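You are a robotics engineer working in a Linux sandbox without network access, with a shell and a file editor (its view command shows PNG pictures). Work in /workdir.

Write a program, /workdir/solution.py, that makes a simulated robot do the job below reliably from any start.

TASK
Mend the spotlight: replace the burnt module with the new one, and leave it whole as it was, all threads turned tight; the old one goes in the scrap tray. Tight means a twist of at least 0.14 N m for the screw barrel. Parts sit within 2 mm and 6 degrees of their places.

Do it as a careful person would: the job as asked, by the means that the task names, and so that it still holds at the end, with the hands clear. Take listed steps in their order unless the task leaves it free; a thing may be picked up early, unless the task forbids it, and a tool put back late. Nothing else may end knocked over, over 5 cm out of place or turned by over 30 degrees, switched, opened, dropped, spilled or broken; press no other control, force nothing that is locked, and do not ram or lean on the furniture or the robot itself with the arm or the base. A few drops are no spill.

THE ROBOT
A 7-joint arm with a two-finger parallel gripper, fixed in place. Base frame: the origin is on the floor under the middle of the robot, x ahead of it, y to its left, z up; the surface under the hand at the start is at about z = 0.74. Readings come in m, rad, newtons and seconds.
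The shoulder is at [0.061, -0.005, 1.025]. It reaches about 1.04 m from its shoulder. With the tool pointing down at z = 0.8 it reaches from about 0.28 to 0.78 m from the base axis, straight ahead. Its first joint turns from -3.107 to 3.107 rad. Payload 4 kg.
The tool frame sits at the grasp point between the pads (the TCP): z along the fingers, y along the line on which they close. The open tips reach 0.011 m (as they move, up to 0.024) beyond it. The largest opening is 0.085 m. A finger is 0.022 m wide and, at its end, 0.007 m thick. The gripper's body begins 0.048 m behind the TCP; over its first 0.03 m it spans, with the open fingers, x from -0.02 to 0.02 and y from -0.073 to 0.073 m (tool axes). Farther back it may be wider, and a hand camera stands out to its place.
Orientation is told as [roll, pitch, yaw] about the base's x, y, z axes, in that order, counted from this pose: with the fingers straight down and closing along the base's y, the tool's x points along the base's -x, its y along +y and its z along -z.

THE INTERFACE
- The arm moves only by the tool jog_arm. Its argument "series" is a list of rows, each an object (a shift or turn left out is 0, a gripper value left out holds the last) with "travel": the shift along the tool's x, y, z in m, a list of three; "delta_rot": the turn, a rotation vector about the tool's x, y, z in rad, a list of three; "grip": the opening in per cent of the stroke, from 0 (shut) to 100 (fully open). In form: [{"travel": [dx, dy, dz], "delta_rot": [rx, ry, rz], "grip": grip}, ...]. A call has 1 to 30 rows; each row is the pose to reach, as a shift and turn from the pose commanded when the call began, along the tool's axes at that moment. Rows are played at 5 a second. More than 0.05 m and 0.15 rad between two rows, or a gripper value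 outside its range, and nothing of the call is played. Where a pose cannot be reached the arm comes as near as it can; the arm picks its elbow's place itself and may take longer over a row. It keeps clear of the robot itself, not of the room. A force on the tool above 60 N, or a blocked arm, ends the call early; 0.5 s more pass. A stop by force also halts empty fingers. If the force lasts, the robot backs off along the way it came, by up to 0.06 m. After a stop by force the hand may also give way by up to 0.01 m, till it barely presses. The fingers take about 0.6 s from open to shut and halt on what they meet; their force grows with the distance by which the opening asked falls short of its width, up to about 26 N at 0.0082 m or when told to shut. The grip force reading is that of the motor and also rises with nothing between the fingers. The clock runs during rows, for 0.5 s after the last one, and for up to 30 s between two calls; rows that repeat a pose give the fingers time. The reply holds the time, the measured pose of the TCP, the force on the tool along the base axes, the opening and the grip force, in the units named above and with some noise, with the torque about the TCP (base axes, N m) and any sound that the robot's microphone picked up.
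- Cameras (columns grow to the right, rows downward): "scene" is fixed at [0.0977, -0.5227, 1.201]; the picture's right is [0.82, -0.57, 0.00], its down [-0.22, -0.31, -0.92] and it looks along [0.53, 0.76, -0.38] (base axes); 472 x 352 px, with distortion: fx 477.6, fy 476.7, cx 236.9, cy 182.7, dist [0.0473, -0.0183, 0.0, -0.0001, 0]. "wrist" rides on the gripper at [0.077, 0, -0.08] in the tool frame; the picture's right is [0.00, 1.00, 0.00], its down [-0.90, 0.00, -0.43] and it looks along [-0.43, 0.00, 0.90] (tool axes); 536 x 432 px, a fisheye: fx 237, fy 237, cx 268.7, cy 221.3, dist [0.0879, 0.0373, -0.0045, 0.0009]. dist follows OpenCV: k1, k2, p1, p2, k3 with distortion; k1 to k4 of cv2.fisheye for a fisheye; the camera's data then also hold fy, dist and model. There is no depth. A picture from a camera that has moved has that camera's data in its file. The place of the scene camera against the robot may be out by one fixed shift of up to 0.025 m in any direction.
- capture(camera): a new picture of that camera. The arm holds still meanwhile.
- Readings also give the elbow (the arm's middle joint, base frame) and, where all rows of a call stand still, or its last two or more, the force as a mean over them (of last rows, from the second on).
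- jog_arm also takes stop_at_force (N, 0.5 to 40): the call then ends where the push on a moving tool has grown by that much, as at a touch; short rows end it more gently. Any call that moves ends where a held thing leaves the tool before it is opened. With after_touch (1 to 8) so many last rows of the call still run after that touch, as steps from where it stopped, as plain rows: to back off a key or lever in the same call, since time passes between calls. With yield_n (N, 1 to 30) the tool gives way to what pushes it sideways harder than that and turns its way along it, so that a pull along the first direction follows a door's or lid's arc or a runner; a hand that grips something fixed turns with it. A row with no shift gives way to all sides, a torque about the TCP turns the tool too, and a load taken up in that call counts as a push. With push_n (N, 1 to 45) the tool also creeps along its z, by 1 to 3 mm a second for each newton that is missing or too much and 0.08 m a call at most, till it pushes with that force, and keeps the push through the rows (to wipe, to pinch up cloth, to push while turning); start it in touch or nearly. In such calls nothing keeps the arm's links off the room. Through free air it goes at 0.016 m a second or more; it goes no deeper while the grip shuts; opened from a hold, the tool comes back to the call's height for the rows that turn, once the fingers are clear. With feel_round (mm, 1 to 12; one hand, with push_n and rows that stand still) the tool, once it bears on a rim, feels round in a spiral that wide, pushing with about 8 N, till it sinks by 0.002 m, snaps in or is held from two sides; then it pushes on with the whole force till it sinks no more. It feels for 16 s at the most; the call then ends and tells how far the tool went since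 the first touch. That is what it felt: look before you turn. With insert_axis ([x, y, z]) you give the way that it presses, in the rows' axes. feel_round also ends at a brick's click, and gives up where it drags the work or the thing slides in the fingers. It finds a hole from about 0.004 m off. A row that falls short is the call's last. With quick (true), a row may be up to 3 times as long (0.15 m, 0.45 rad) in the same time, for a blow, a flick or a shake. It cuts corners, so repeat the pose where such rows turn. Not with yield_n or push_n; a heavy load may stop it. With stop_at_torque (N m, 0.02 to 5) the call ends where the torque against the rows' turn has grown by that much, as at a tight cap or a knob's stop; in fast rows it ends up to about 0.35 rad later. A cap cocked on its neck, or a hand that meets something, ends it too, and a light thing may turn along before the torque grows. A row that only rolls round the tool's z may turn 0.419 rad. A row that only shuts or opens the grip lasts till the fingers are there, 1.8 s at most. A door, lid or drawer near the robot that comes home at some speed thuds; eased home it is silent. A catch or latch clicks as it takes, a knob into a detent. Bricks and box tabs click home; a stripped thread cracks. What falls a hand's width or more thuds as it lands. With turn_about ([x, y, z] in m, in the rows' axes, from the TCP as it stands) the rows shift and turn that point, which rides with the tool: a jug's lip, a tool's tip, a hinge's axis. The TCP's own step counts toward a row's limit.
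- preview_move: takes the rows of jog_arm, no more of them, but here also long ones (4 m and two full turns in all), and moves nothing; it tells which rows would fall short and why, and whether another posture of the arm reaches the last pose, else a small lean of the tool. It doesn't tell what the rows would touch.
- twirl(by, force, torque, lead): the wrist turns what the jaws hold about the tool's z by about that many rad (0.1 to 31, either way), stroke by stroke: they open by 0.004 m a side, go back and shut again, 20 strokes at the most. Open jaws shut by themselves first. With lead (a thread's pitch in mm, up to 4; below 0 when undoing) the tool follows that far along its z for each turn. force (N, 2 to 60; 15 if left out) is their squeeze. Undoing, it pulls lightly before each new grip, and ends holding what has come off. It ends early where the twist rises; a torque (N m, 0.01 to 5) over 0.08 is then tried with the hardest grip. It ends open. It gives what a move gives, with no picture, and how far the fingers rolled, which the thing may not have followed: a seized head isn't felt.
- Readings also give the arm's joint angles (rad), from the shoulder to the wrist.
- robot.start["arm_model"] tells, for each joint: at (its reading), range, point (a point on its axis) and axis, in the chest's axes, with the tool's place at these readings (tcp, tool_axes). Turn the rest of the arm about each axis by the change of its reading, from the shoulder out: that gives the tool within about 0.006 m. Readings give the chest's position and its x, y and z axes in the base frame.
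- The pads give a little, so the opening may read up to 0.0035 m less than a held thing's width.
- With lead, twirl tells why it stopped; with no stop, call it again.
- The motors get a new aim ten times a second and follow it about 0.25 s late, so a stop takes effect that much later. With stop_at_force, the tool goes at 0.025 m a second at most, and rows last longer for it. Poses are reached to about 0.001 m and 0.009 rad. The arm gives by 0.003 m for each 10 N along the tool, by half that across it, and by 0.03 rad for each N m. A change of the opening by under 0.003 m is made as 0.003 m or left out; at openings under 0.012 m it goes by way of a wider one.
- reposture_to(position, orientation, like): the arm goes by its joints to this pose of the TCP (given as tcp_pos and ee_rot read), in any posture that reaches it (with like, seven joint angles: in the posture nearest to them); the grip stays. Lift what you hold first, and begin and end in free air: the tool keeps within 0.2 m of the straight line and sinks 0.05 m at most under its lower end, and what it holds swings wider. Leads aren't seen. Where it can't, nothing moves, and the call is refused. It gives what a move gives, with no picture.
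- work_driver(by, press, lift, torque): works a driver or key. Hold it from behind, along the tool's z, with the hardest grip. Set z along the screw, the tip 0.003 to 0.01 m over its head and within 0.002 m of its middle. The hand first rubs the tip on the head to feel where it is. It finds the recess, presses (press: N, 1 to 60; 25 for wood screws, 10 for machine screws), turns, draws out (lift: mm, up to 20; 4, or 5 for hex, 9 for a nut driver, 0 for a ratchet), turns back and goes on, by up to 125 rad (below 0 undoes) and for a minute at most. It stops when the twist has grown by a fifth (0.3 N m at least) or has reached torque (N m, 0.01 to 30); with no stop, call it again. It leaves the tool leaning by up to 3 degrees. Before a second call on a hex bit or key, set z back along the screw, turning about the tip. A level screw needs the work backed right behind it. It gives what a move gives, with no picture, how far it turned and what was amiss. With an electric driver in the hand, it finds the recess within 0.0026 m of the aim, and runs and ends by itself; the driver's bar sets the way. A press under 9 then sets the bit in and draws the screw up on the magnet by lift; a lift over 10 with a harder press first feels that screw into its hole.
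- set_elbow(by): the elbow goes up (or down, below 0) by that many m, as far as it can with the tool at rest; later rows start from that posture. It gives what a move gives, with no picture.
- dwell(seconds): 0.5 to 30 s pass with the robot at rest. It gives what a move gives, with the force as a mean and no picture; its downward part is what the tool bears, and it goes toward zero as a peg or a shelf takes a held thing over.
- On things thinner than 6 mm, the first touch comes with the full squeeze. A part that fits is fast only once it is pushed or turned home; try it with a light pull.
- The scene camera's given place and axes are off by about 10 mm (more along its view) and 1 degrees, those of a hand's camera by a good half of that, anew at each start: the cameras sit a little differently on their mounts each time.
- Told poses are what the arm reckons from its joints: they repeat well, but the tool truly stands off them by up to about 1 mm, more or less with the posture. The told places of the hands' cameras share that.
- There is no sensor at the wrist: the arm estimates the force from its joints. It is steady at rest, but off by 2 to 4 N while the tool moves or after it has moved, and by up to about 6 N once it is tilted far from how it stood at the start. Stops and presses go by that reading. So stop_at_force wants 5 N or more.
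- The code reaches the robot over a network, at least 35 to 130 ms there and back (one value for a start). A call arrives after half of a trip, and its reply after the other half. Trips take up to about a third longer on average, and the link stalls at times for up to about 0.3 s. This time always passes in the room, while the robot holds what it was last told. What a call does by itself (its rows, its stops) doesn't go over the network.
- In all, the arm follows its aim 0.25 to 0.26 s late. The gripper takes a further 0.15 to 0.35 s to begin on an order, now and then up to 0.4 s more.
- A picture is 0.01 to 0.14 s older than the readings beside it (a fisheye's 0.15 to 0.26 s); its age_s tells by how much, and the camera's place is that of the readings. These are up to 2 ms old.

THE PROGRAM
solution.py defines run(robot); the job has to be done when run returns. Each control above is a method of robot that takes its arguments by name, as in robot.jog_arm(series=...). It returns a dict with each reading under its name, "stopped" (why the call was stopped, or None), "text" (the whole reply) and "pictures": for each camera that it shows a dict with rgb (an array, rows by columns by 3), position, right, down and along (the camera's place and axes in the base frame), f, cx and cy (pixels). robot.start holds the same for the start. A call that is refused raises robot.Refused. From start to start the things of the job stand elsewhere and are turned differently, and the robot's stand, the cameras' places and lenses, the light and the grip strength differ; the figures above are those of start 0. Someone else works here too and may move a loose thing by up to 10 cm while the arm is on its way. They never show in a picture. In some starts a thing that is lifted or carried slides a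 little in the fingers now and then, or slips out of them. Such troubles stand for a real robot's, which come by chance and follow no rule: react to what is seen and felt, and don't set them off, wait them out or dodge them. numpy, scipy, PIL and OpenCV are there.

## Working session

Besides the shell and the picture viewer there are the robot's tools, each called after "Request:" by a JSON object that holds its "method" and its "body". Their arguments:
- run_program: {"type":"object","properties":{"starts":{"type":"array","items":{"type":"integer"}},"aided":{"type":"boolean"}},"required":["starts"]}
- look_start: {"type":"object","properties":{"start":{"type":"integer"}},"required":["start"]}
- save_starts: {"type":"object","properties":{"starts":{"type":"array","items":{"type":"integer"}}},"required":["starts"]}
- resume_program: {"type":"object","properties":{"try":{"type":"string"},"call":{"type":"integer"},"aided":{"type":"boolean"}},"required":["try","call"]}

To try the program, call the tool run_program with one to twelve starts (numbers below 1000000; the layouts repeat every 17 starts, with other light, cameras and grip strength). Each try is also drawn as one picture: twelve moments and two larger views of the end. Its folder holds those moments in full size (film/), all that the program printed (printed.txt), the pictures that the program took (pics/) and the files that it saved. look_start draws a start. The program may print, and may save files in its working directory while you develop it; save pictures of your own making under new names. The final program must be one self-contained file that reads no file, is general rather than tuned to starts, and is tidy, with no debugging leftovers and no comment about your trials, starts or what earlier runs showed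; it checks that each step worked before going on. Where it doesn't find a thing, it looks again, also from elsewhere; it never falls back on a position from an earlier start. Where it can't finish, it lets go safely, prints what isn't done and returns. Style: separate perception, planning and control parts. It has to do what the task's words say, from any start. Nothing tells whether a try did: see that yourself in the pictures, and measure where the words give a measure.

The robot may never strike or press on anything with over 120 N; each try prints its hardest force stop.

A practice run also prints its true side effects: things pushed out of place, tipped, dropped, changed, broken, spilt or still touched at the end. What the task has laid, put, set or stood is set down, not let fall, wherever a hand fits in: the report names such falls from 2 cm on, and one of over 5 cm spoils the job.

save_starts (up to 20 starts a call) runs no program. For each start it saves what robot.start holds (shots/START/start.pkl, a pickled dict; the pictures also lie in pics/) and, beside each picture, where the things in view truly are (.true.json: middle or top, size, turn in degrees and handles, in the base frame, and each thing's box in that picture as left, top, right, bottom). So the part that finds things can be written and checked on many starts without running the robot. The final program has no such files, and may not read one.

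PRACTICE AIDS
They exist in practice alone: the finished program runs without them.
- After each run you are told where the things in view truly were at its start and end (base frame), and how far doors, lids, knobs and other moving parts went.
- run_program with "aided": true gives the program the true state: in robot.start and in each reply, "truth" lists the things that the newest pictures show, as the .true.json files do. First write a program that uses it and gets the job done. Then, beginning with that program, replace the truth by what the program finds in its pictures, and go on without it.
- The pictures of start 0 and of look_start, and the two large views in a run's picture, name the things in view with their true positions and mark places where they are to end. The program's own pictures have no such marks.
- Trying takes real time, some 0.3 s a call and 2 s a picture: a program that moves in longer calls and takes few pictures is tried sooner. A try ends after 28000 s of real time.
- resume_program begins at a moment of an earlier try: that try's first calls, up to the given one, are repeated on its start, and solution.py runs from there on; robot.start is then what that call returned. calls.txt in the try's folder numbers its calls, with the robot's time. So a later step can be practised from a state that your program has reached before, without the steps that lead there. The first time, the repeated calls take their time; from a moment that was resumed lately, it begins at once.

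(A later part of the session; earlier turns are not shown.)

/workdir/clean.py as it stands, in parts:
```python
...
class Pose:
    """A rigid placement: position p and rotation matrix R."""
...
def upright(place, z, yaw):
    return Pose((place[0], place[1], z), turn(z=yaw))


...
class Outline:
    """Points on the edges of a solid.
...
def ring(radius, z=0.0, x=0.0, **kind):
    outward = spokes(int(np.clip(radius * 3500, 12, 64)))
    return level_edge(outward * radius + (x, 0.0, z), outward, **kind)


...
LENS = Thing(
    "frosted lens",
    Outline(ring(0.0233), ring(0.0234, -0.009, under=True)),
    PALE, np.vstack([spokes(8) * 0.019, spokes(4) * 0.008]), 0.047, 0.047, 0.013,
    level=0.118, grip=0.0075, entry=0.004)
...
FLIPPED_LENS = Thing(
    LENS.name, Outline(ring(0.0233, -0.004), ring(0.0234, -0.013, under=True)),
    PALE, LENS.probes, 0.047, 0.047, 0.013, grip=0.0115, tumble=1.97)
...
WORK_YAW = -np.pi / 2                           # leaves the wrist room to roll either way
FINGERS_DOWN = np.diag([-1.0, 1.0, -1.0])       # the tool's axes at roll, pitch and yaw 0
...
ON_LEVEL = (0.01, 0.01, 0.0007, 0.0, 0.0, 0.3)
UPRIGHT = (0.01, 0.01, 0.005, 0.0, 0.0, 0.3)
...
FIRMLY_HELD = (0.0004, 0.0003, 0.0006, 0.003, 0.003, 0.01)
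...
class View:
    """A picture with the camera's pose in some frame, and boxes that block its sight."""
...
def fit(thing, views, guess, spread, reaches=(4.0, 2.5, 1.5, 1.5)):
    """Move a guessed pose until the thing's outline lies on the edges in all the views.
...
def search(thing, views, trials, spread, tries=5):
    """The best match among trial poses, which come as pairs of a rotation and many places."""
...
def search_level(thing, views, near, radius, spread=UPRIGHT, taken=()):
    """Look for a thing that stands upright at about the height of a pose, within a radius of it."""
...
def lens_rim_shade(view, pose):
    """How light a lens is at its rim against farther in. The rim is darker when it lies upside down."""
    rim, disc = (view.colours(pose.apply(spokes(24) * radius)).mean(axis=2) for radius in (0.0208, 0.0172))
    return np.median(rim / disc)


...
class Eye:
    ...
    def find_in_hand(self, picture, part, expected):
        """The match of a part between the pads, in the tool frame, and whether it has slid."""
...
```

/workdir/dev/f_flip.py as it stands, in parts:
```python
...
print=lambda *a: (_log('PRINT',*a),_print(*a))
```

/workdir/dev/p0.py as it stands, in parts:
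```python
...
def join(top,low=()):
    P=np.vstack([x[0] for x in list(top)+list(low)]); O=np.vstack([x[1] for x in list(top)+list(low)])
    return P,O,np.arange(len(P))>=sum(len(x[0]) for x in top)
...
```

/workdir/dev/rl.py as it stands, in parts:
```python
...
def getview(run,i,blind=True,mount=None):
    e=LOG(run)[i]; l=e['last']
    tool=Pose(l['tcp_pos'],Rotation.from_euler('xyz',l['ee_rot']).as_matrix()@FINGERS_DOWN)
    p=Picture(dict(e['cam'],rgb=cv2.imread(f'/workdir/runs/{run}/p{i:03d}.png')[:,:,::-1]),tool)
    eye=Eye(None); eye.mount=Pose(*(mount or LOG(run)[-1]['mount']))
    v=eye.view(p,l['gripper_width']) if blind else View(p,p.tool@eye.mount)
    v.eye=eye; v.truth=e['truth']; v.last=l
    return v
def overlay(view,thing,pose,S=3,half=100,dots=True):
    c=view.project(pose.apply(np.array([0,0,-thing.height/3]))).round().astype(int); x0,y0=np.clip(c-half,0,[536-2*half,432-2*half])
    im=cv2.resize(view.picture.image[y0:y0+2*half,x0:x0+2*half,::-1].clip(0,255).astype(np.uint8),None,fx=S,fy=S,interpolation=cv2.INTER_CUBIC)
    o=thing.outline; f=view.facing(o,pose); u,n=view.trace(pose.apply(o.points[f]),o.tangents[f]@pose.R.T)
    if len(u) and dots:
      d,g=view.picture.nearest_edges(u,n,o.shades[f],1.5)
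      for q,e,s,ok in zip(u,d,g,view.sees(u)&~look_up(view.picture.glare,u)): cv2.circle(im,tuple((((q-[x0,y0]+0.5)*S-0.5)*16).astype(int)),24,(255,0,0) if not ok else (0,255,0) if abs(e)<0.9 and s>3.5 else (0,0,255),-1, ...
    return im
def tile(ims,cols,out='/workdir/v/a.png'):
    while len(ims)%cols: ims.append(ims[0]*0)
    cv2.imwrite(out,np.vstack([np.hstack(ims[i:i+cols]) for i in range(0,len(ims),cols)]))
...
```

```bash
cd /workdir && cat src/z_debug.py dev/f_flip.py dev/f_resume.py dev/f_drop.py dev/brief.sh; ls runs | tail -30
```

```text
# ---- development harness
import pickle as _pk, traceback as _tb, functools as _ft
np.set_printoptions(precision=4,suppress=True,linewidth=250)
_F=open('log.txt','w'); _S={'t':0,'n':0,'pic':-1,'d':0}; _P=[]
_print=print
def _log(*a): _print(f"{_S['t']:6.1f} c{_S['n']:<4}"+' '*_S['d'],*a,file=_F,flush=True)
def _fmt(x):
    if isinstance(x,Pose): return f"<{x.p[0]*1000:.1f} {x.p[1]*1000:.1f} {x.p[2]*1000:.1f} y{np.degrees(x.yaw):.1f} t{np.degrees(x.tilt):.1f}>"
    if isinstance(x,Match): return f"{x.support:.2f}{_fmt(x.pose)}"
    if isinstance(x,Grasp): return _fmt(x.tool)+f' o{x.opening*1000:.0f}'
    if isinstance(x,Thing): return x.name
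    if isinstance(x,View): return f"v{x.picture.n}"
    if isinstance(x,Picture): return f"p{x.n}"
    if isinstance(x,(list,tuple)): return '('+' '.join(_fmt(y) for y in x[:4])+')' if len(x)<5 else '(..)'
    if isinstance(x,float): return f"{x:.4f}"
    if isinstance(x,(Mender,Eye,Arm,World)): return ''
    if isinstance(x,np.ndarray) and x.size>6: return '[..]'
    if callable(x): return getattr(x,'__name__','f')
    return str(x)
def _wrap(f,enter=False,quiet=False):
    @_ft.wraps(f)
    def g(*a,**k):
        if enter: _log('>',f.__name__,*map(_fmt,a)); _S['d']+=1
        try: r=f(*a,**k)
        except (Mishap,Failure) as e:
            if not hasattr(e,'logged'): e.logged=1; _log('!! RAISE',f.__name__,e)
            raise
        finally: _S['d']-=enter
        if r is not None or not enter: _log('=',f.__name__,*([] if enter else map(_fmt,a)),'->',_fmt(r))
        return r
    return g
for _n in ('search_level','search_leaning','plan_tumble','lens_rim_shade','plan_grip','plan_setting','plan_scrapping','body_rise'):
    if _n in globals(): globals()[_n]=_wrap(globals()[_n])
for _n,_f in list(vars(Mender).items()):
    if callable(_f) and _n not in('__init__','look','travel','clear_height','sightings','allow_lean'): setattr(Mender,_n,_wrap(_f,True))
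Eye.find_in_hand=_wrap(Eye.find_in_hand); Arm.twist=_wrap(Arm.twist)
_cal=Eye.calibrate
def _cal2(s,p):
    r=_cal(s,p); d=GIVEN_CAMERA.step_to(s.mount); _log('calibrate',r,d[0]*1000,np.degrees(d[1])); return r
Eye.calibrate=_cal2
_fit=fit
def fit(*a,**k):
    import sys
    r=_fit(*a,**k); fr=sys._getframe(1)
    while fr.f_code.co_name.startswith('<'): fr=fr.f_back
    if not fr.f_code.co_name.startswith(('search','find_in_hand')): _log('  fit',_fmt(a[0]),_fmt(a[1]),_fmt(a[2]),'->',_fmt(r))
    return r
_pic=Eye.picture
def _pic2(s,tool):
    p=_pic(s,tool); p.n=_S['pic']; _P[-1]['mount']=(s.mount.p,s.mount.R); return p
Eye.picture=_pic2
class _Robot:
    def __init__(s,r): s._r=r; s.start=r.start; s.Refused=r.Refused; s.last=r.start
    def __getattr__(s,name):
        def call(**k):
            r=getattr(s._r,name)(**k); _S['n']+=1
            if name=='capture':
                _S['pic']+=1; p=r['pictures'][k['camera']]; cv2.imwrite(f"p{_S['pic']:03d}.png",p['rgb'][:,:,::-1]); t=r.get('truth')
                _P.append({'cam':{a:b for a,b in p.items() if a!='rgb'},'last':{a:b for a,b in s.last.items() if a not in('pictures','truth')},'truth':t and {x['name']:x for x in (t['things'] if isinstance(t,dict) else t)}})
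            else:
                s.last=r; _S['t']=r['time']
                ex={a:b for a,b in k.items() if a!='series'}
                if ex or r['stopped'] or r.get('heard') or 'out of reach' in r['text'] or len(k.get('series',()))==1:
                    _log('   .',name,ex if name=='jog_arm' else '',np.array(r['tcp_pos'])*1000,r['ee_rot'],'F',r['force'],'T',r['torque'],'w',r['gripper_width'],r['finger_force'],'HEARD '+str(r['heard']) if r.get('heard') else '',(r['stopped'] or '')[:90],'OUT OF REACH'*('out of reach' in r['text']))
            return r
        return call
_run=run
def run(robot):
    try: _run(_Robot(robot))
    except Exception as e: _log('!! CRASH',_tb.format_exc()); _print('CRASH',repr(e)[:80])
    finally: _pk.dump(_P,open('log.pkl','wb'))

import dataclasses as _dc
def _things(r):
    t=r.get('truth'); t=t['things'] if isinstance(t,dict) else t
    return {x['name']:x for x in t}
_TN=lambda part:{'new module':'module'}.get(part.name,part.name)
_tu=Mender.tumble; _T={}
def _tu2(s,thing):
    _tu(s,thing); s.arm.wait(1.0); t=None
    for cam in ('scene','wrist'):
        t=t or _things(s.arm.robot.capture(camera=cam)).get(_TN(thing))
    _log('!! TUMBLED',thing.name,t and (t['centre'],t['tilt'])); _T['t']=t and t['tilt']
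Mender.tumble=_tu2
_ls=lens_rim_shade
def lens_rim_shade(*a):
    _ls(*a); return 0.5 if _T['t']>90 else 1.0
_fe=Mender.fetch; _done=set()
def _fe2(s,part):
    _fe(s,part)
    if part in (LENS,CLAMP,OLD_MODULE) and part not in _done:
        _done.add(part); th=_dc.replace(part,tumble=1.97,grip={LENS:0.0115,CLAMP:0.0078}.get(part,part.grip))
        s.held=th; s.park(); s.tumble(th); s.world.put(part,s.world.places[th]); _fe(s,part)
Mender.fetch=_fe2
print=lambda *a: (_log('PRINT',*a),_print(*a))

def _things(r):
    t=r.get('truth'); t=t['things'] if isinstance(t,dict) else t
    return {x['name']:x for x in t}
_TN=lambda part:{'new module':'module'}.get(part.name,part.name)
_tu=Mender.tumble
def _tu2(s,thing):
    _tu(s,thing); s.arm.wait(1.0); t=None
    for cam in ('scene','wrist'):
        t=t or _things(s.arm.robot.capture(camera=cam)).get(_TN(thing))
    _log('!! TUMBLED',thing.name,t and (t['centre'],t['tilt']))
Mender.tumble=_tu2
def _run(robot):
    m=Mender(robot); a,w=m.arm,m.world
    a.glide(a.aim.at_height(max(a.aim.z,0.98)))
    m.calibrate(); T={}
    for place in LOOKOUTS[:2]:
        w.overviews+=m.look_twice(place,LOOKOUT_Z); T.update(_P[-1]['truth']); T.update(_P[-2]['truth'])
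    T.update(_things(robot.capture(camera='scene')))
    b=T['spotlight body']; w.lamp=upright(b['centre'],0.74+BODY.level,np.radians(b['yaw'])); w.bench_readings={BARREL:0.7402,LENS:0.74}
    w.stand=upright(w.lamp.p+(-0.04,0.2,0),0.761,WORK_YAW); w.places[TRAY]=upright(T['scrap tray']['centre'],0.77,np.radians(T['scrap tray']['yaw']))
    views=m.look_twice(w.lamp.p[:2]-(0.16,0),0.96); m.eye.calibrate([v.picture for v in views]); w.overviews=views+w.overviews
    w.stack=[]; lost={}
    for part in (OLD_MODULE,NEW_MODULE,CLAMP,CUP,LENS,BARREL):
        t=T.get(_TN(part))
        if not t or apart(t['centre'],w.lamp.p)<0.002 and t['tilt']<3:
            if t or part is not NEW_MODULE or OLD_MODULE not in w.stack: w.stack.append(part)
            if t: w.places[part]=upright(t['centre'],t['foot_top_z'][1],np.radians(t['yaw']))
        else:
            w.places[part]=upright(t['centre'],t['foot_top_z'][1],np.radians(t['yaw']))
            if t['tilt']>3: lost[part]=t['centre']
    _log('!! STATE',[p.name for p in w.stack],{p.name:T[_TN(p)]['tilt'] for p in lost})
    def mv(part,put):
        if part in lost: w.lose(part,np.add(lost.pop(part),(0.03,-0.04,0)))
        m.move(part,put)
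    try:
        for part in (BARREL,CUP,LENS):
            if part in lost: mv(part,m.park)
        for part in (BARREL,LENS,CUP,CLAMP):
            if part in w.stack and OLD_MODULE in w.stack: mv(part,m.park)
        if OLD_MODULE in w.stack or apart(w.places[OLD_MODULE].p,w.places[TRAY].p)>0.045: mv(OLD_MODULE,m.scrap)
        for part in (NEW_MODULE,CLAMP,CUP,LENS,BARREL):
            if part not in w.stack: mv(part,m.install)
        m.finish(); _print('DONE')
    except (Mishap,Failure) as e: _print('FAILED',e); m.give_up()
print=lambda *a: (_log('PRINT',*a),_print(*a))

import random as _rnd
_R=_rnd.SystemRandom()
def _truth(a,part):
    for cam in ('wrist','scene'):
        r=a.robot._r.capture(camera=cam); _S['n']+=1; t=r['truth']; t=t['things'] if isinstance(t,dict) else t
        t=[x for x in t if x['name']=={'new module':'module'}.get(part.name,part.name)]
        if t: return t[0]
def _run(robot):
    m=Mender(robot); a,w=m.arm,m.world
    m.survey()
    for part in (BARREL,LENS,CUP,CLAMP,OLD_MODULE,NEW_MODULE):
        m.pick(part)
        target={OLD_MODULE:w.places[TRAY].p,NEW_MODULE:w.lamp.p}.get(part)
        if target is None: target=next(parking_spots(w))
        goal=pulled_in(viewpoint(target,m.clear_height()))
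        start=a.aim; sh,ro=start.step_to(goal)
        count=2+int(np.linalg.norm(sh)/0.028); shares=(1-np.cos(np.pi*np.arange(1,count+1)/count))/2
        pitch=_R.choice([0,_R.uniform(-0.35,0.35)])
        k=_R.randrange(count+1); shares=[0,0,0,0,*shares,1,1]
        rows=[{'travel':(sh*s).tolist(),'delta_rot':(ro*s+np.array([0,pitch*min(1,(i+1)/4),0])).tolist(),'grip':0.0 if i<k+2 else float(100*(a.opening+0.006)/0.085)} for i,s in enumerate(shares)]
        a._note(robot.jog_arm(series=rows)); a.aim=a.pose; m.held=None; a.wait(1.5)
        a.glide(viewpoint((start.p+goal.p)/2,1.0),0.085)
        t=_truth(a,part)
        _log('!! DROP',part.name,'pitch',round(pitch,2),'k',k,count,t and (t['centre'],t['yaw'],t['tilt']),'lamp',w.lamp.p[:2])
        _print(part.name,round(pitch,2),t and (t['centre'][2],t['tilt']))
        if not t: continue
        c=np.array(t['centre'])
        if apart(c,w.lamp.p)<0.03 and c[2]>0.81 and part is not NEW_MODULE:
            m.look_twice(c,w.bench+0.24); return
        w.places[part]=upright(c,t['foot_top_z'][1],0)
        if t['tilt']>3:
            _log('!! PICS',part.name,_S['pic']+1)
            m.look_twice(pulled_in(pointing_down(c,LOOKOUT_Z)).p,w.bench+0.22)
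            m.travel(viewpoint(c,m.clear_height())); m.look()
            m.travel(pointing_down(c,m.clear_height())); m.look()
#!/bin/sh
grep -E '!!|PRINT|= locate |plan_tumble|lens_rim|search_leaning|= let_go|> confirm' "$@" | sed 's/  */ /g' | cut -c1-190
038_start200
038_start201
039_start202
039_start203
039_start204
039_start205
039_start206
040_start100
040_start101
040_start102
040_start103
040_start104
040_start105
040_start106
040_start107
040_start108
040_start109
040_start110
040_start111
041_start103
042_start15
043_start100
044_start138
044_start146
044_start150
044_start157
044_start162
044_start164
044_start176
044_start185
```

```bash
cd /workdir && ls runs/044_start176 | head; grep -n -E 'find_in_hand|!!|> (park|lower|line_up|shut_on|pick)' runs/044_start176/log.txt | sed 's/  */ /g' | cut -c1-200 | sed -n 14,70p; cat dev/rl.py; cat dev/o1.py | head -40
```

```text
calls.txt
film
film.png
log.pkl
log.txt
p000.png
p001.png
p002.png
p003.png
p004.png
91: 135.1 c81 > shut_on frosted lens <641.9 181.5 858.1 y-90.0 t0.0>
93: 136.9 c83 = find_in_hand p18 frosted lens <0.0 -0.0 14.5 y-0.0 t180.0> -> (0.91<-0.1 -0.1 14.6 y0.0 t179.9> False)
94: 139.7 c86 = find_in_hand p19 frosted lens <-0.1 -0.1 14.6 y0.0 t179.9> -> (0.96<-0.1 -0.1 14.7 y0.0 t179.9> False)
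95: 139.7 c86 > park 
97: 142.7 c88 = find_in_hand p20 frosted lens <-0.1 -0.1 14.6 y0.0 t179.9> -> (0.84<-0.1 -0.1 14.8 y0.0 t179.9> False)
100: 142.7 c88 > line_up <466.9 36.5 753.5 y-90.0 t0.0> 0.0120
102: 149.6 c91 = find_in_hand p21 frosted lens <-0.1 -0.1 14.6 y0.0 t179.9> -> (0.95<-0.1 -0.1 14.7 y0.0 t179.9> False)
104: 149.6 c91 > lower <466.9 36.5 753.5 y-90.0 t0.0>
106: 153.0 c93 = find_in_hand p22 frosted lens <-0.1 -0.1 14.6 y0.0 t179.9> -> (0.96<-0.1 -0.1 14.8 y0.0 t179.9> False)
117: 167.9 c100 > shut_on frosted lens <467.2 36.7 752.8 y-90.0 t0.0>
119: 169.7 c102 = find_in_hand p24 frosted lens <-2.0 -0.0 13.8 y-0.0 t116.9> -> (1.00<-2.3 -0.1 13.7 y0.0 t116.9> False)
126: 188.9 c109 !! TUMBLED frosted lens ([0.466, -0.104, 0.746], 180)
128: 188.9 c109 > pick frosted lens
150: 207.1 c121 > shut_on frosted lens <465.5 -103.8 752.8 y-90.0 t0.0>
152: 208.9 c123 = find_in_hand p30 frosted lens <0.3 -0.0 10.3 y-0.0 t179.9> -> (0.89<0.3 0.1 10.2 y0.0 t179.8> False)
153: 212.5 c126 = find_in_hand p31 frosted lens <0.3 0.1 10.2 y0.0 t179.8> -> (0.70<0.3 0.0 10.1 y0.0 t179.8> False)
155: 212.5 c126 > park 
157: 214.5 c128 = find_in_hand p32 frosted lens <0.3 0.1 10.2 y0.0 t179.8> -> (0.78<-15.7 0.4 27.7 y0.0 t178.6> True)
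160: 214.5 c128 > line_up <466.9 36.5 753.5 y-90.0 t0.0> 0.0120
162: 222.7 c132 = find_in_hand p33 frosted lens <-15.7 0.4 27.7 y0.0 t178.6> -> (0.79<-15.7 0.5 27.8 y0.0 t178.6> False)
164: 222.7 c132 > lower <466.9 36.5 753.5 y-90.0 t0.0>
166: 226.3 c134 = find_in_hand p34 frosted lens <-15.7 0.4 27.7 y0.0 t178.6> -> (0.80<-15.7 0.5 27.8 y0.0 t178.6> False)
167: 226.3 c134 !! RAISE lower nothing bears the frosted lens
171: 232.1 c138 = find_in_hand p35 frosted lens <-15.7 0.4 27.7 y0.0 t178.6> -> (0.82<-15.7 0.5 27.7 y0.0 t178.6> False)
174: 232.1 c138 > park 
176: 233.9 c140 = find_in_hand p36 frosted lens <-15.7 0.4 27.7 y0.0 t178.6> -> (0.80<-15.7 0.5 27.7 y0.0 t178.6> False)
179: 233.9 c140 > line_up <466.9 36.5 753.5 y-90.0 t0.0> 0.0120
181: 240.9 c143 = find_in_hand p37 frosted lens <-15.7 0.4 27.7 y0.0 t178.6> -> (0.81<-15.7 0.5 27.8 y0.0 t178.6> False)
183: 240.9 c143 > lower <466.9 36.5 753.5 y-90.0 t0.0>
185: 244.3 c145 = find_in_hand p38 frosted lens <-15.7 0.4 27.7 y0.0 t178.6> -> (0.78<-15.7 0.5 27.8 y0.0 t178.6> False)
186: 244.3 c145 !! RAISE lower nothing bears the frosted lens
190: 250.0 c149 = find_in_hand p39 frosted lens <-15.7 0.4 27.7 y0.0 t178.6> -> (0.74<-15.7 0.5 27.8 y0.0 t178.6> False)
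193: 250.0 c149 > park 
195: 251.9 c151 = find_in_hand p40 frosted lens <-15.7 0.4 27.7 y0.0 t178.6> -> (0.78<-15.7 0.5 27.8 y0.0 t178.6> False)
198: 251.9 c151 > line_up <466.9 36.5 753.5 y-90.0 t0.0> 0.0120
200: 258.9 c154 = find_in_hand p41 frosted lens <-15.7 0.4 27.7 y0.0 t178.6> -> (0.75<-15.7 0.5 27.8 y0.0 t178.6> False)
202: 258.9 c154 > lower <466.9 36.5 753.5 y-90.0 t0.0>
204: 262.6 c156 = find_in_hand p42 frosted lens <-15.7 0.4 27.7 y0.0 t178.6> -> (0.78<-15.7 0.5 27.8 y0.0 t178.6> False)
205: 262.6 c156 !! RAISE lower nothing bears the frosted lens
209: 268.2 c160 = find_in_hand p43 frosted lens <-15.7 0.4 27.7 y0.0 t178.6> -> (0.79<-15.7 0.5 27.8 y0.0 t178.6> False)
212: 268.2 c160 > park 
214: 270.2 c162 = find_in_hand p44 frosted lens <-15.7 0.4 27.7 y0.0 t178.6> -> (0.75<-15.7 0.5 27.7 y0.0 t178.6> False)
217: 270.2 c162 > line_up <466.9 36.5 753.5 y-90.0 t0.0> 0.0120
219: 277.2 c165 = find_in_hand p45 frosted lens <-15.7 0.4 27.7 y0.0 t178.6> -> (0.80<-15.7 0.5 27.8 y0.0 t178.6> False)
221: 277.2 c165 > lower <466.9 36.5 753.5 y-90.0 t0.0>
223: 280.8 c167 = find_in_hand p46 frosted lens <-15.7 0.4 27.7 y0.0 t178.6> -> (0.80<-15.7 0.5 27.8 y0.0 t178.6> False)
224: 280.8 c167 !! RAISE lower nothing bears the frosted lens
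228: 286.5 c171 = find_in_hand p47 frosted lens <-15.7 0.4 27.7 y0.0 t178.6> -> (0.78<-15.7 0.5 27.8 y0.0 t178.6> False)
231: 286.5 c171 > park 
233: 288.5 c173 = find_in_hand p48 frosted lens <-15.7 0.4 27.7 y0.0 t178.6> -> (0.76<-15.7 0.5 27.8 y0.0 t178.6> False)
236: 288.5 c173 > line_up <466.9 36.5 753.5 y-90.0 t0.0> 0.0120
238: 295.5 c176 = find_in_hand p49 frosted lens <-15.7 0.4 27.7 y0.0 t178.6> -> (0.78<-15.7 0.5 27.8 y0.0 t178.6> False)
240: 295.5 c176 > lower <466.9 36.5 753.5 y-90.0 t0.0>
242: 299.1 c178 = find_in_hand p50 frosted lens <-15.7 0.4 27.7 y0.0 t178.6> -> (0.82<-15.7 0.5 27.8 y0.0 t178.6> False)
243: 299.1 c178 !! RAISE lower nothing bears the frosted lens
245: 299.1 c178 !! RAISE move the frosted lens couldn't be moved in 5 attempts
250: 304.7 c182 = find_in_hand p51 frosted lens <-15.7 0.4 27.7 y0.0 t178.6> -> (0.81<-15.7 0.5 27.8 y0.0 t178.6> False)
"""Load views from the runs of the full program."""
import sys,glob,pickle,time,functools
exec(open('/workdir/src/a_head.py').read()+open('/workdir/src/b_perception.py').read()+open('/workdir/src/c_planning.py').read())
np.set_printoptions(precision=2,suppress=True,linewidth=200)
@functools.lru_cache(None)
def LOG(run): return pickle.load(open(f'/workdir/runs/{run}/log.pkl','rb'))
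def getview(run,i,blind=True,mount=None):
    e=LOG(run)[i]; l=e['last']
    tool=Pose(l['tcp_pos'],Rotation.from_euler('xyz',l['ee_rot']).as_matrix()@FINGERS_DOWN)
    p=Picture(dict(e['cam'],rgb=cv2.imread(f'/workdir/runs/{run}/p{i:03d}.png')[:,:,::-1]),tool)
    eye=Eye(None); eye.mount=Pose(*(mount or LOG(run)[-1]['mount']))
    v=eye.view(p,l['gripper_width']) if blind else View(p,p.tool@eye.mount)
    v.eye=eye; v.truth=e['truth']; v.last=l
    return v
def overlay(view,thing,pose,S=3,half=100,dots=True):
    c=view.project(pose.apply(np.array([0,0,-thing.height/3]))).round().astype(int); x0,y0=np.clip(c-half,0,[536-2*half,432-2*half])
    im=cv2.resize(view.picture.image[y0:y0+2*half,x0:x0+2*half,::-1].clip(0,255).astype(np.uint8),None,fx=S,fy=S,interpolation=cv2.INTER_CUBIC)
    o=thing.outline; f=view.facing(o,pose); u,n=view.trace(pose.apply(o.points[f]),o.tangents[f]@pose.R.T)
    if len(u) and dots:
      d,g=view.picture.nearest_edges(u,n,o.shades[f],1.5)
      for q,e,s,ok in zip(u,d,g,view.sees(u)&~look_up(view.picture.glare,u)): cv2.circle(im,tuple((((q-[x0,y0]+0.5)*S-0.5)*16).astype(int)),24,(255,0,0) if not ok else (0,255,0) if abs(e)<0.9 and s>3.5 else (0,0,255),-1,cv2.LINE_AA,4)
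    return im
def tile(ims,cols,out='/workdir/v/a.png'):
    while len(ims)%cols: ims.append(ims[0]*0)
    cv2.imwrite(out,np.vstack([np.hstack(ims[i:i+cols]) for i in range(0,len(ims),cols)]))
def F(x):
    if isinstance(x,Match): return f"{x.support:.2f}"+F(x.pose)
    return f"<{x.p[0]*1000:.1f} {x.p[1]*1000:.1f} {x.p[2]*1000:.1f} y{np.degrees(x.yaw):.1f} t{np.degrees(x.tilt):.1f}>"
exec(open('/workdir/dev/rl.py').read())
import re
def cases(pat='040*'):
    for f in sorted(glob.glob(f'/workdir/runs/{pat}/log.txt')):
        run=f.split('/')[-2]; L=open(f).read().splitlines()
        for i,l in enumerate(L):
            m=re.search(r'PICS (.*) (\d+)$',l)
            if m:
                d=[x for x in L[:i] if 'DROP' in x][-1]; c,yaw,tilt=eval(re.search(r'(\(\[.*\))',d).group(1))
                part={p.name:p for p in (BARREL,LENS,CUP,CLAMP,OLD_MODULE,NEW_MODULE)}[m.group(1)]
                yield run,part,int(m.group(2)),np.array(c),yaw,tilt
def crop(v,c,half=50,S=4):
    u=v.project(c).round().astype(int); x0,y0=np.clip(u-half,0,[536-2*half,432-2*half])
    return cv2.resize(v.picture.image[y0:y0+2*half,x0:x0+2*half,::-1].clip(0,255).astype(np.uint8),(320,320),interpolation=cv2.INTER_CUBIC)
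if __name__=='__main__' and len(sys.argv)>1 and sys.argv[0].endswith('o1.py'):
    ims=[]
    for run,part,n,c,yaw,tilt in cases():
        if any(a in part.name for a in sys.argv[1:]):
            print(run,part.name,tilt)
            for k in ((0,2,3,1) if part is not BARREL else (0,2)): ims.append(crop(getview(run,n+k),c,(45 if k>1 else 30)*(2 if part is BARREL else 1)))
    tile(ims,4)
```

```bash
cd /workdir && cat > dev/p1.py <<'EOF'
exec(open('/workdir/dev/rl.py').read())
ims=[]
for run,idx in (('044_start176',(19,30,31,32)),):
    for i in idx:
        v=getview(run,i); hv=View(v.picture,v.eye.mount)
        th=LENS if i==19 else FLIPPED_LENS
        hold=Pose((0,0,0.0146 if i==19 else 0.0102),FINGERS_DOWN)
        ims.append(overlay(hv,th,hold,S=3,half=75))
v=getview('044_start176',32); hv=View(v.picture,v.eye.mount)
ims.append(overlay(hv,FLIPPED_LENS,Pose((-0.0157,0.0004,0.0277),FINGERS_DOWN),S=3,half=75))
ims.append(overlay(hv,FLIPPED_LENS,Pose((0,0.0,0.0102),FINGERS_DOWN),S=3,half=75,dots=False))
tile(ims,3)
EOF
python3 dev/p1.py
```

```text
(no output)
```

View /workdir/v/a.png

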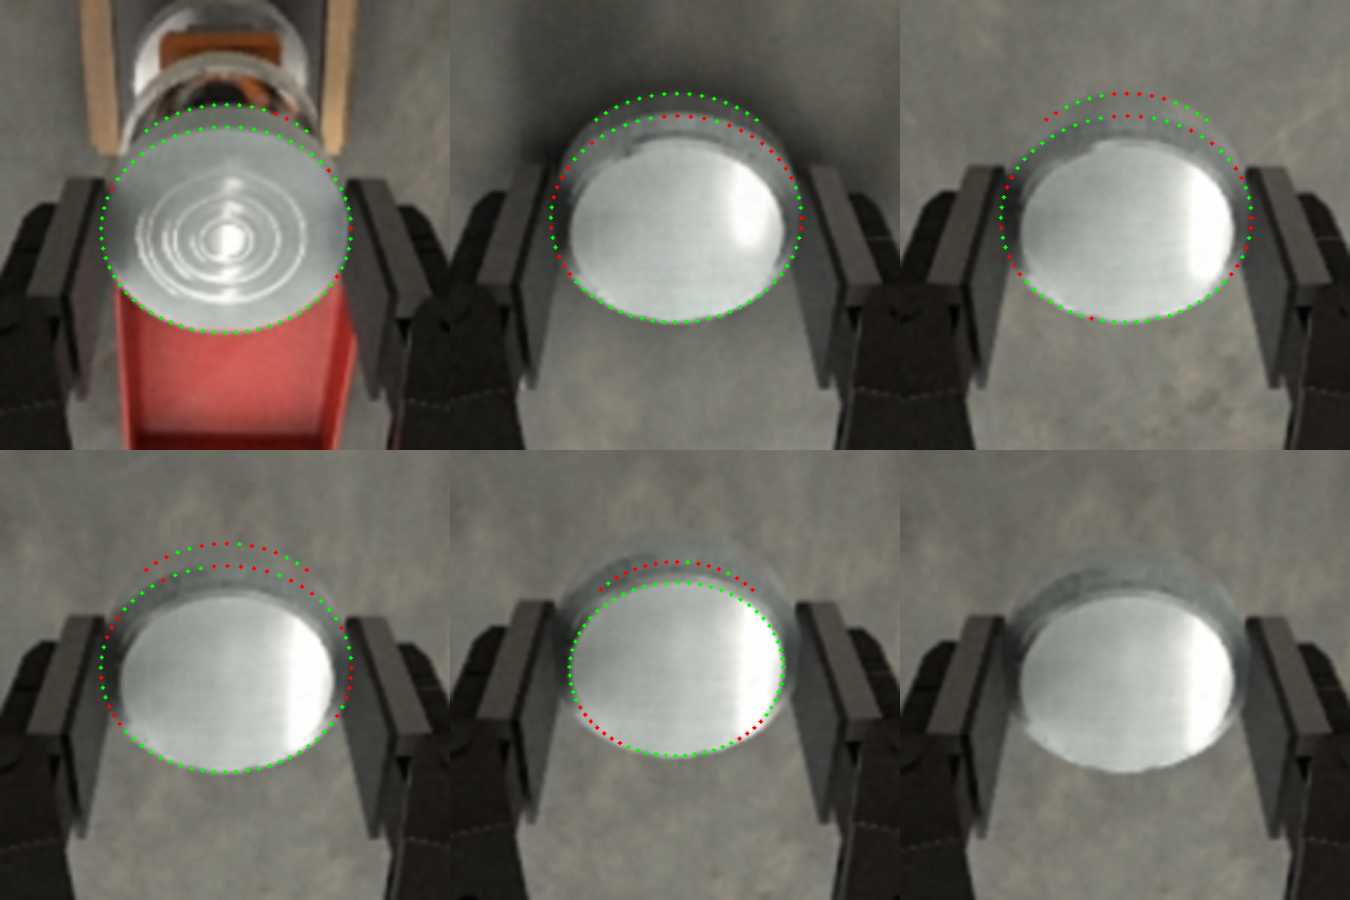

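```bash
cd /workdir && cat > dev/p2.py <<'EOF'
exec(open('/workdir/dev/rl.py').read())
import re,dataclasses as dc
for r,z in ((0.0188,0),(0.0192,0),(0.0196,0),(0.02,0),(0.0204,0)):
  th=dc.replace(FLIPPED_LENS,outline=Outline(ring(r,z,hole=True,shade=1),ring(0.0233,-0.004),ring(0.0234,-0.013,under=True)))
  out=[]
  for f in sorted(glob.glob('/workdir/runs/044*/log.txt')):
    run=f.split('/')[-2]; k=0
    for l in open(f):
        m=re.search(r'find_in_hand p(\d+) frosted lens <(\S+) (\S+) (\S+) y\S+ t(\S+)>',l)
        if m and abs(float(m.group(4))-10.2)<1 and float(m.group(5))>170 and k<3:
            k+=1; v=getview(run,int(m.group(1)))
            hold=Pose(np.array([float(m.group(j)) for j in (2,3,4)])/1000,FINGERS_DOWN)
            mt,sl=v.eye.find_in_hand(v.picture,th,hold); out.append(f"{mt.support:.2f}{'*'*int(sl)}")
  print(r,*out)
EOF
python3 dev/p2.py; grep -h lens_rim runs/04[34]*/log.txt | sed 's/  */ /g'; cat dev/o7.py
```

```text
0.0188
0.0192
0.0196
0.02
0.0204
 782.8 c267 = lens_rim_shade v89 <462.1 217.3 752.0 y-90.0 t0.0> -> 0.91340077
 855.6 c307 = lens_rim_shade v101 <435.2 -157.0 754.9 y-90.0 t0.0> -> 0.9993414
 201.1 c116 = lens_rim_shade v28 <397.8 -204.3 751.7 y-90.0 t0.0> -> 0.88104177
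 210.1 c116 = lens_rim_shade v28 <383.5 -86.5 752.2 y-90.0 t0.0> -> 0.8795272
 238.0 c135 = lens_rim_shade v36 <441.2 -151.2 757.4 y-90.0 t0.0> -> 0.8644942
 312.9 c175 = lens_rim_shade v48 <387.9 -92.4 755.7 y-90.0 t0.0> -> 0.98506165
 201.2 c116 = lens_rim_shade v28 <551.3 -187.5 751.7 y-90.0 t0.0> -> 0.9209719
 273.3 c156 = lens_rim_shade v40 <560.1 -184.4 754.6 y-90.0 t0.0> -> 1.0006635
 199.1 c116 = lens_rim_shade v28 <433.1 -140.4 751.6 y-90.0 t0.0> -> 0.9123323
 271.8 c156 = lens_rim_shade v40 <441.8 -137.8 754.5 y-90.0 t0.0> -> 0.99912906
 299.0 c173 = lens_rim_shade v47 <508.9 -68.5 756.1 y-90.0 t0.0> -> 1.0000652
 210.7 c120 = lens_rim_shade v30 <530.9 -199.5 752.1 y-90.0 t0.0> -> 0.9126073
 285.8 c160 = lens_rim_shade v42 <539.5 -204.2 754.4 y-90.0 t0.0> -> 1.0002404
 199.8 c116 = lens_rim_shade v28 <480.7 -102.9 752.3 y-90.0 t0.0> -> 0.9380397
 273.2 c156 = lens_rim_shade v40 <476.0 -104.4 755.1 y-90.0 t0.0> -> 0.9987992
 197.9 c116 = lens_rim_shade v28 <465.5 -103.6 751.3 y-90.0 t0.0> -> 0.9008855
 216.1 c124 = lens_rim_shade v32 <441.2 124.6 752.8 y-90.0 t0.0> -> 0.87415725
 284.2 c164 = lens_rim_shade v44 <449.5 180.5 753.6 y-90.0 t0.0> -> 0.8917457
 356.9 c204 = lens_rim_shade v56 <436.6 96.9 755.7 y-90.0 t0.0> -> 0.99416983
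exec(open('/workdir/dev/o1.py').read())
th=OVERTURNED[4]; R=[]
for f in sorted(glob.glob('/workdir/runs/03[0-7]*/log.txt')):
    run=f.split('/')[-2]; L=open(f).read().splitlines()
    for i,l in enumerate(L):
        m=re.search(r'search_level frosted lens \(v(\d+)\).*-> ([\d.]+)<([-\d.]+) ([-\d.]+) ([-\d.]+)',l)
        if m and '> sight' in L[i-1] and float(m.group(2))>0.62 and float(m.group(5))<770:
            v=getview(run,int(m.group(1))); p=np.array([float(m.group(k)) for k in (3,4,5)])/1000
            R.append((search_level(th,[v],upright(p,p[2],WORK_YAW),0.02,ON_LEVEL).support,run,int(m.group(1)),crop(v,p,38)))
R.sort(key=lambda r:-r[0]); print([(round(r[0],2),r[1]) for r in R[:8]])
```

```bash
cd /workdir && sed -i 's/find_in_hand p(\\d+)/find_in_hand +p(\\d+)/' dev/p2.py && python3 dev/p2.py
```

```text
0.0188 0.79 0.68 0.71 0.65 0.57 0.57 0.77 0.65 0.64 0.76 0.65 0.67 0.74 0.68 0.68 0.77 0.67 0.69 0.74 0.66 0.60 0.68 0.62 0.63
0.0192 0.84 0.70 0.74 0.70 0.59 0.59 0.83 0.70 0.76 0.80 0.70 0.73 0.83 0.74 0.71 0.83 0.73 0.77 0.84 0.72 0.67 0.71 0.69 0.69
0.0196 0.70 0.59 0.63 0.73 0.61 0.58 0.73 0.60 0.69 0.71 0.63 0.66 0.76 0.70 0.65 0.72 0.65 0.70 0.81 0.73 0.66 0.66 0.62 0.64
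0.02 0.71* 0.42 0.60* 0.61 0.50 0.42 0.58 0.48 0.53 0.52 0.50 0.48 0.75* 0.48 0.50 0.54 0.53 0.55 0.61 0.56 0.59 0.59 0.53 0.52
0.0204 0.54 0.41 0.46 0.55 0.44 0.40 0.63 0.56 0.51 0.61 0.50 0.55 0.55 0.44 0.46 0.57 0.57 0.55 0.69 0.63 0.57 0.55 0.49 0.50
```

```bash
cd /workdir && cat > dev/p3.py <<'EOF'
exec(open('/workdir/dev/rl.py').read())
import re,dataclasses as dc
cs=[]
for f in sorted(glob.glob('/workdir/runs/044*/log.txt')):
    run=f.split('/')[-2]; k=0
    for l in open(f):
        m=re.search(r'find_in_hand +p(\d+) frosted lens <(\S+) (\S+) (\S+) y\S+ t(\S+)>',l)
        if m and abs(float(m.group(4))-10.2)<1 and float(m.group(5))>170 and k<3:
            k+=1; cs.append((getview(run,int(m.group(1))),Pose(np.array([float(m.group(j)) for j in (2,3,4)])/1000,FINGERS_DOWN)))
for r in (0.019,0.0192,0.0194):
 for z in (-0.0008,-0.0004,0,0.0004,0.0008):
  th=dc.replace(FLIPPED_LENS,outline=Outline(ring(r,z,hole=True,shade=1)))
  print(r,z,np.mean([fit(th,[View(v.picture,v.eye.mount)],h,FIRMLY_HELD,(2.5,1.5,1.5)).support for v,h in cs]).round(2))
th=dc.replace(FLIPPED_LENS,outline=Outline(ring(0.0192,hole=True,shade=1),ring(0.0233,-0.004),ring(0.0234,-0.013,under=True)))
ims=[]
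for v,h in cs[2::3]:
    mt,sl=v.eye.find_in_hand(v.picture,th,h); ims.append(overlay(View(v.picture,v.eye.mount),th,mt.pose,S=3,half=60))
tile(ims,4)
EOF
python3 dev/p3.py
```

```text
0.019 -0.0008 0.81
0.019 -0.0004 0.81
0.019 0 0.81
0.019 0.0004 0.81
0.019 0.0008 0.81
0.0192 -0.0008 0.81
0.0192 -0.0004 0.81
0.0192 0 0.81
0.0192 0.0004 0.81
0.0192 0.0008 0.81
0.0194 -0.0008 0.8
0.0194 -0.0004 0.79
0.0194 0 0.81
0.0194 0.0004 0.8
0.0194 0.0008 0.81
```

View /workdir/v/a.png

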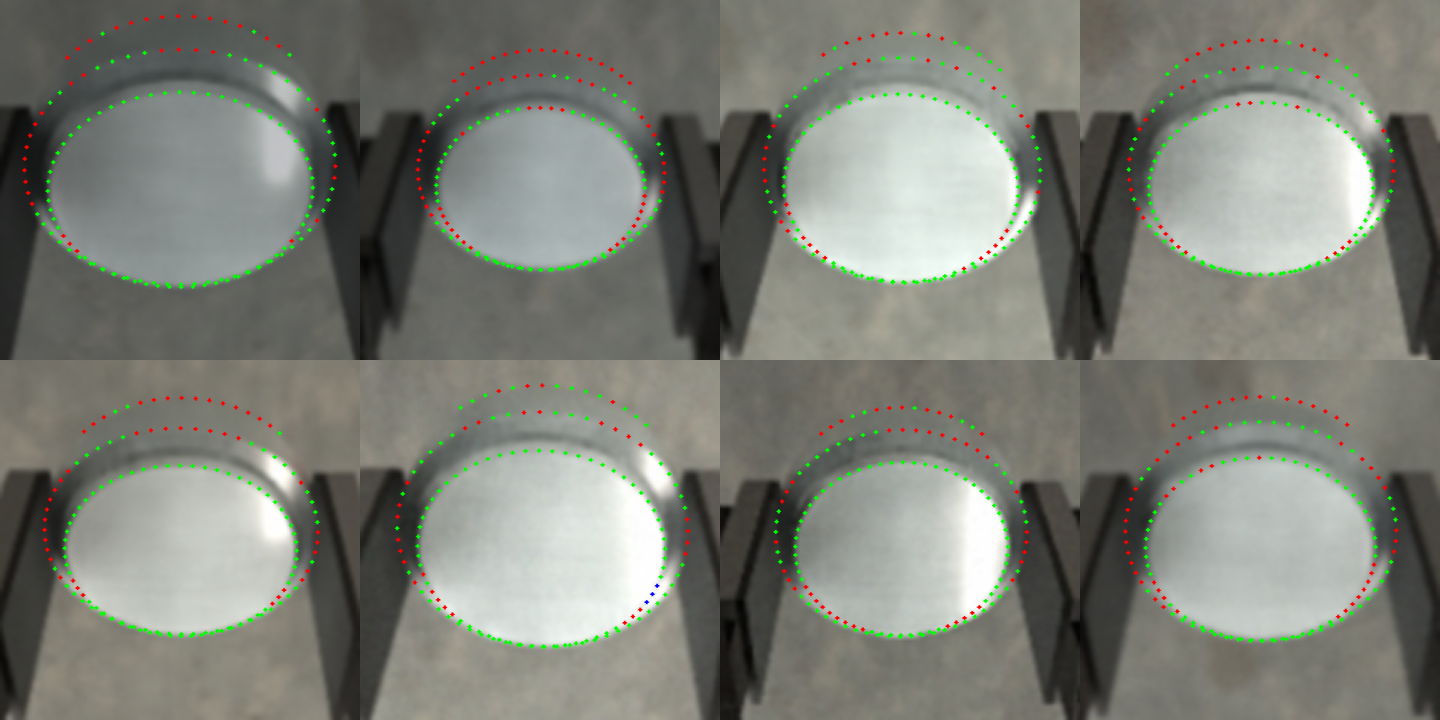

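```bash
cd /workdir && cat > dev/p4.py <<'EOF'
exec(open('/workdir/dev/rl.py').read())
import re,dataclasses as dc
th=dc.replace(FLIPPED_LENS,outline=Outline(ring(0.0192,hole=True,shade=1),ring(0.0233,-0.004),ring(0.0234,-0.013,under=True)))
for f in sorted(glob.glob('/workdir/runs/04[34]*/log.txt')):
    run=f.split('/')[-2]; flipped=run.startswith('043'); out=[]
    for l in open(f):
        m=re.search(r'TUMBLED frosted lens .*, (\d+)\)',l)
        if m: flipped=int(m.group(1))>90
        m=re.search(r'(search_level|fit) +frosted lens \(([v\d ]+)\).*-> ([\d.]+)<([-\d.]+) ([-\d.]+) ([-\d.]+)',l)
        if m and flipped and float(m.group(3))>0.6:
            vs=[getview(run,int(x[1:])) for x in m.group(2).split()]; p=np.array([float(m.group(k)) for k in (4,5,6)])/1000
            g=upright(p,0.753,WORK_YAW)
            out.append(f"{len(vs)}:"+'/'.join(f"{search_level(t,vs,g,0.02,ON_LEVEL if len(vs)==1 else UPRIGHT).support:.2f}" for t in (LENS,FLIPPED_LENS,th)))
    print(run,*out)
EOF
python3 dev/p4.py
cat > dev/p5.py <<'EOF'
exec(open('/workdir/dev/rl.py').read())
import re
R=[]
for f in sorted(glob.glob('/workdir/runs/0[23]*/log.txt')):
    run=f.split('/')[-2]; L=open(f).read().splitlines()
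    for i,l in enumerate(L):
        m=re.search(r'search_level +frosted lens \(v(\d+)\).*-> ([\d.]+)<([-\d.]+) ([-\d.]+) ([-\d.]+)',l)
        if m and '> sight' in L[i-1] and float(m.group(2))>0.62 and float(m.group(5))<770:
            try: v=getview(run,int(m.group(1)))
            except Exception: continue
            p=np.array([float(m.group(k)) for k in (3,4,5)])/1000
            R.append(lens_rim_shade(v,upright(p,p[2],WORK_YAW)))
print(len(R),np.sort(R).round(3).tolist()[:15])
EOF
python3 dev/p5.py
```

```text
043_start100 1:0.96/0.96/0.81 1:0.76/0.76/0.83 1:0.93/0.93/0.88 1:0.76/0.76/0.83 2:1.00/1.00/0.76 1:1.00/1.00/0.98 1:1.00/1.00/0.98 2:0.82/0.82/0.74 1:0.86/0.87/0.85
044_start138 2:0.88/0.88/0.76 1:1.00/1.00/0.96 1:1.00/1.00/0.96 2:0.85/0.85/0.85
044_start146 2:0.89/0.89/0.65 1:1.00/1.00/0.84 1:1.00/1.00/0.84 2:0.89/0.89/0.65 2:0.89/0.89/0.65 2:0.89/0.89/0.65 2:0.82/0.82/0.75 1:1.00/1.00/0.86 1:1.00/1.00/0.80 1:1.00/1.00/0.80 2:0.81/0.81/0.71 1:0.81/0.82/0.65
044_start150 2:1.00/1.00/0.80 1:1.00/1.00/0.97 1:1.00/1.00/0.97 2:0.91/0.91/0.81 1:0.95/0.95/0.83
044_start157 2:0.93/0.93/0.76 1:1.00/1.00/0.94 1:1.00/1.00/0.94 2:0.91/0.91/0.82 1:0.87/0.87/0.78
044_start162 2:0.94/0.94/0.77 1:1.00/1.00/0.96 1:1.00/1.00/0.96 2:0.82/0.82/0.83 1:0.89/0.90/0.86
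044_start164 2:1.00/1.00/0.75 1:1.00/1.00/0.97 1:1.00/1.00/0.97 2:0.89/0.89/0.83 1:0.88/0.91/0.77
044_start176 2:0.93/0.93/0.77 1:1.00/1.00/0.98 1:1.00/1.00/0.98 2:0.97/0.97/0.79
044_start185 2:1.00/1.00/0.73 1:1.00/1.00/0.86 1:1.00/1.00/0.86 2:0.83/0.83/0.74 1:0.86/0.86/0.70 2:1.00/1.00/0.71 1:1.00/1.00/0.91 1:1.00/1.00/0.91 2:0.84/0.83/0.71 1:0.86/0.87/0.72
104 [0.9819999933242798, 0.9860000014305115, 0.9869999885559082, 0.9879999756813049, 0.9879999756813049, 0.9890000224113464, 0.9900000095367432, 0.9909999966621399, 0.9919999837875366, 0.9919999837875366, 0.9929999709129333, 0.9929999709129333, 0.9929999709129333, 0.9929999709129333, 0.9929999709129333]
```

```bash
cd /workdir && cat > dev/p6.py <<'EOF'
exec(open('/workdir/dev/rl.py').read())
import re,dataclasses as dc
th=dc.replace(FLIPPED_LENS,outline=Outline(ring(0.0192,hole=True,shade=1),ring(0.0233,-0.004),ring(0.0234,-0.013,under=True)))
ims=[]
for f in sorted(glob.glob('/workdir/runs/044*/log.txt'))[:6]:
    run=f.split('/')[-2]; flipped=False
    for l in open(f):
        m=re.search(r'TUMBLED frosted lens .*, (\d+)\)',l)
        if m: flipped=int(m.group(1))>90
        m=re.search(r'(fit) +frosted lens \(([v\d ]+)\).*-> ([\d.]+)<([-\d.]+) ([-\d.]+) ([-\d.]+)',l)
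        if m and flipped and float(m.group(3))>0.6:
            vs=[getview(run,int(x[1:])) for x in m.group(2).split()]; p=np.array([float(m.group(k)) for k in (4,5,6)])/1000
            g=upright(p,0.753,WORK_YAW); mt=fit(th,vs,g,UPRIGHT)
            ims+=[overlay(v,th,mt.pose,S=3,half=55) for v in vs]; break
tile(ims,4)
EOF
python3 dev/p6.py
```

```text
(no output)
```

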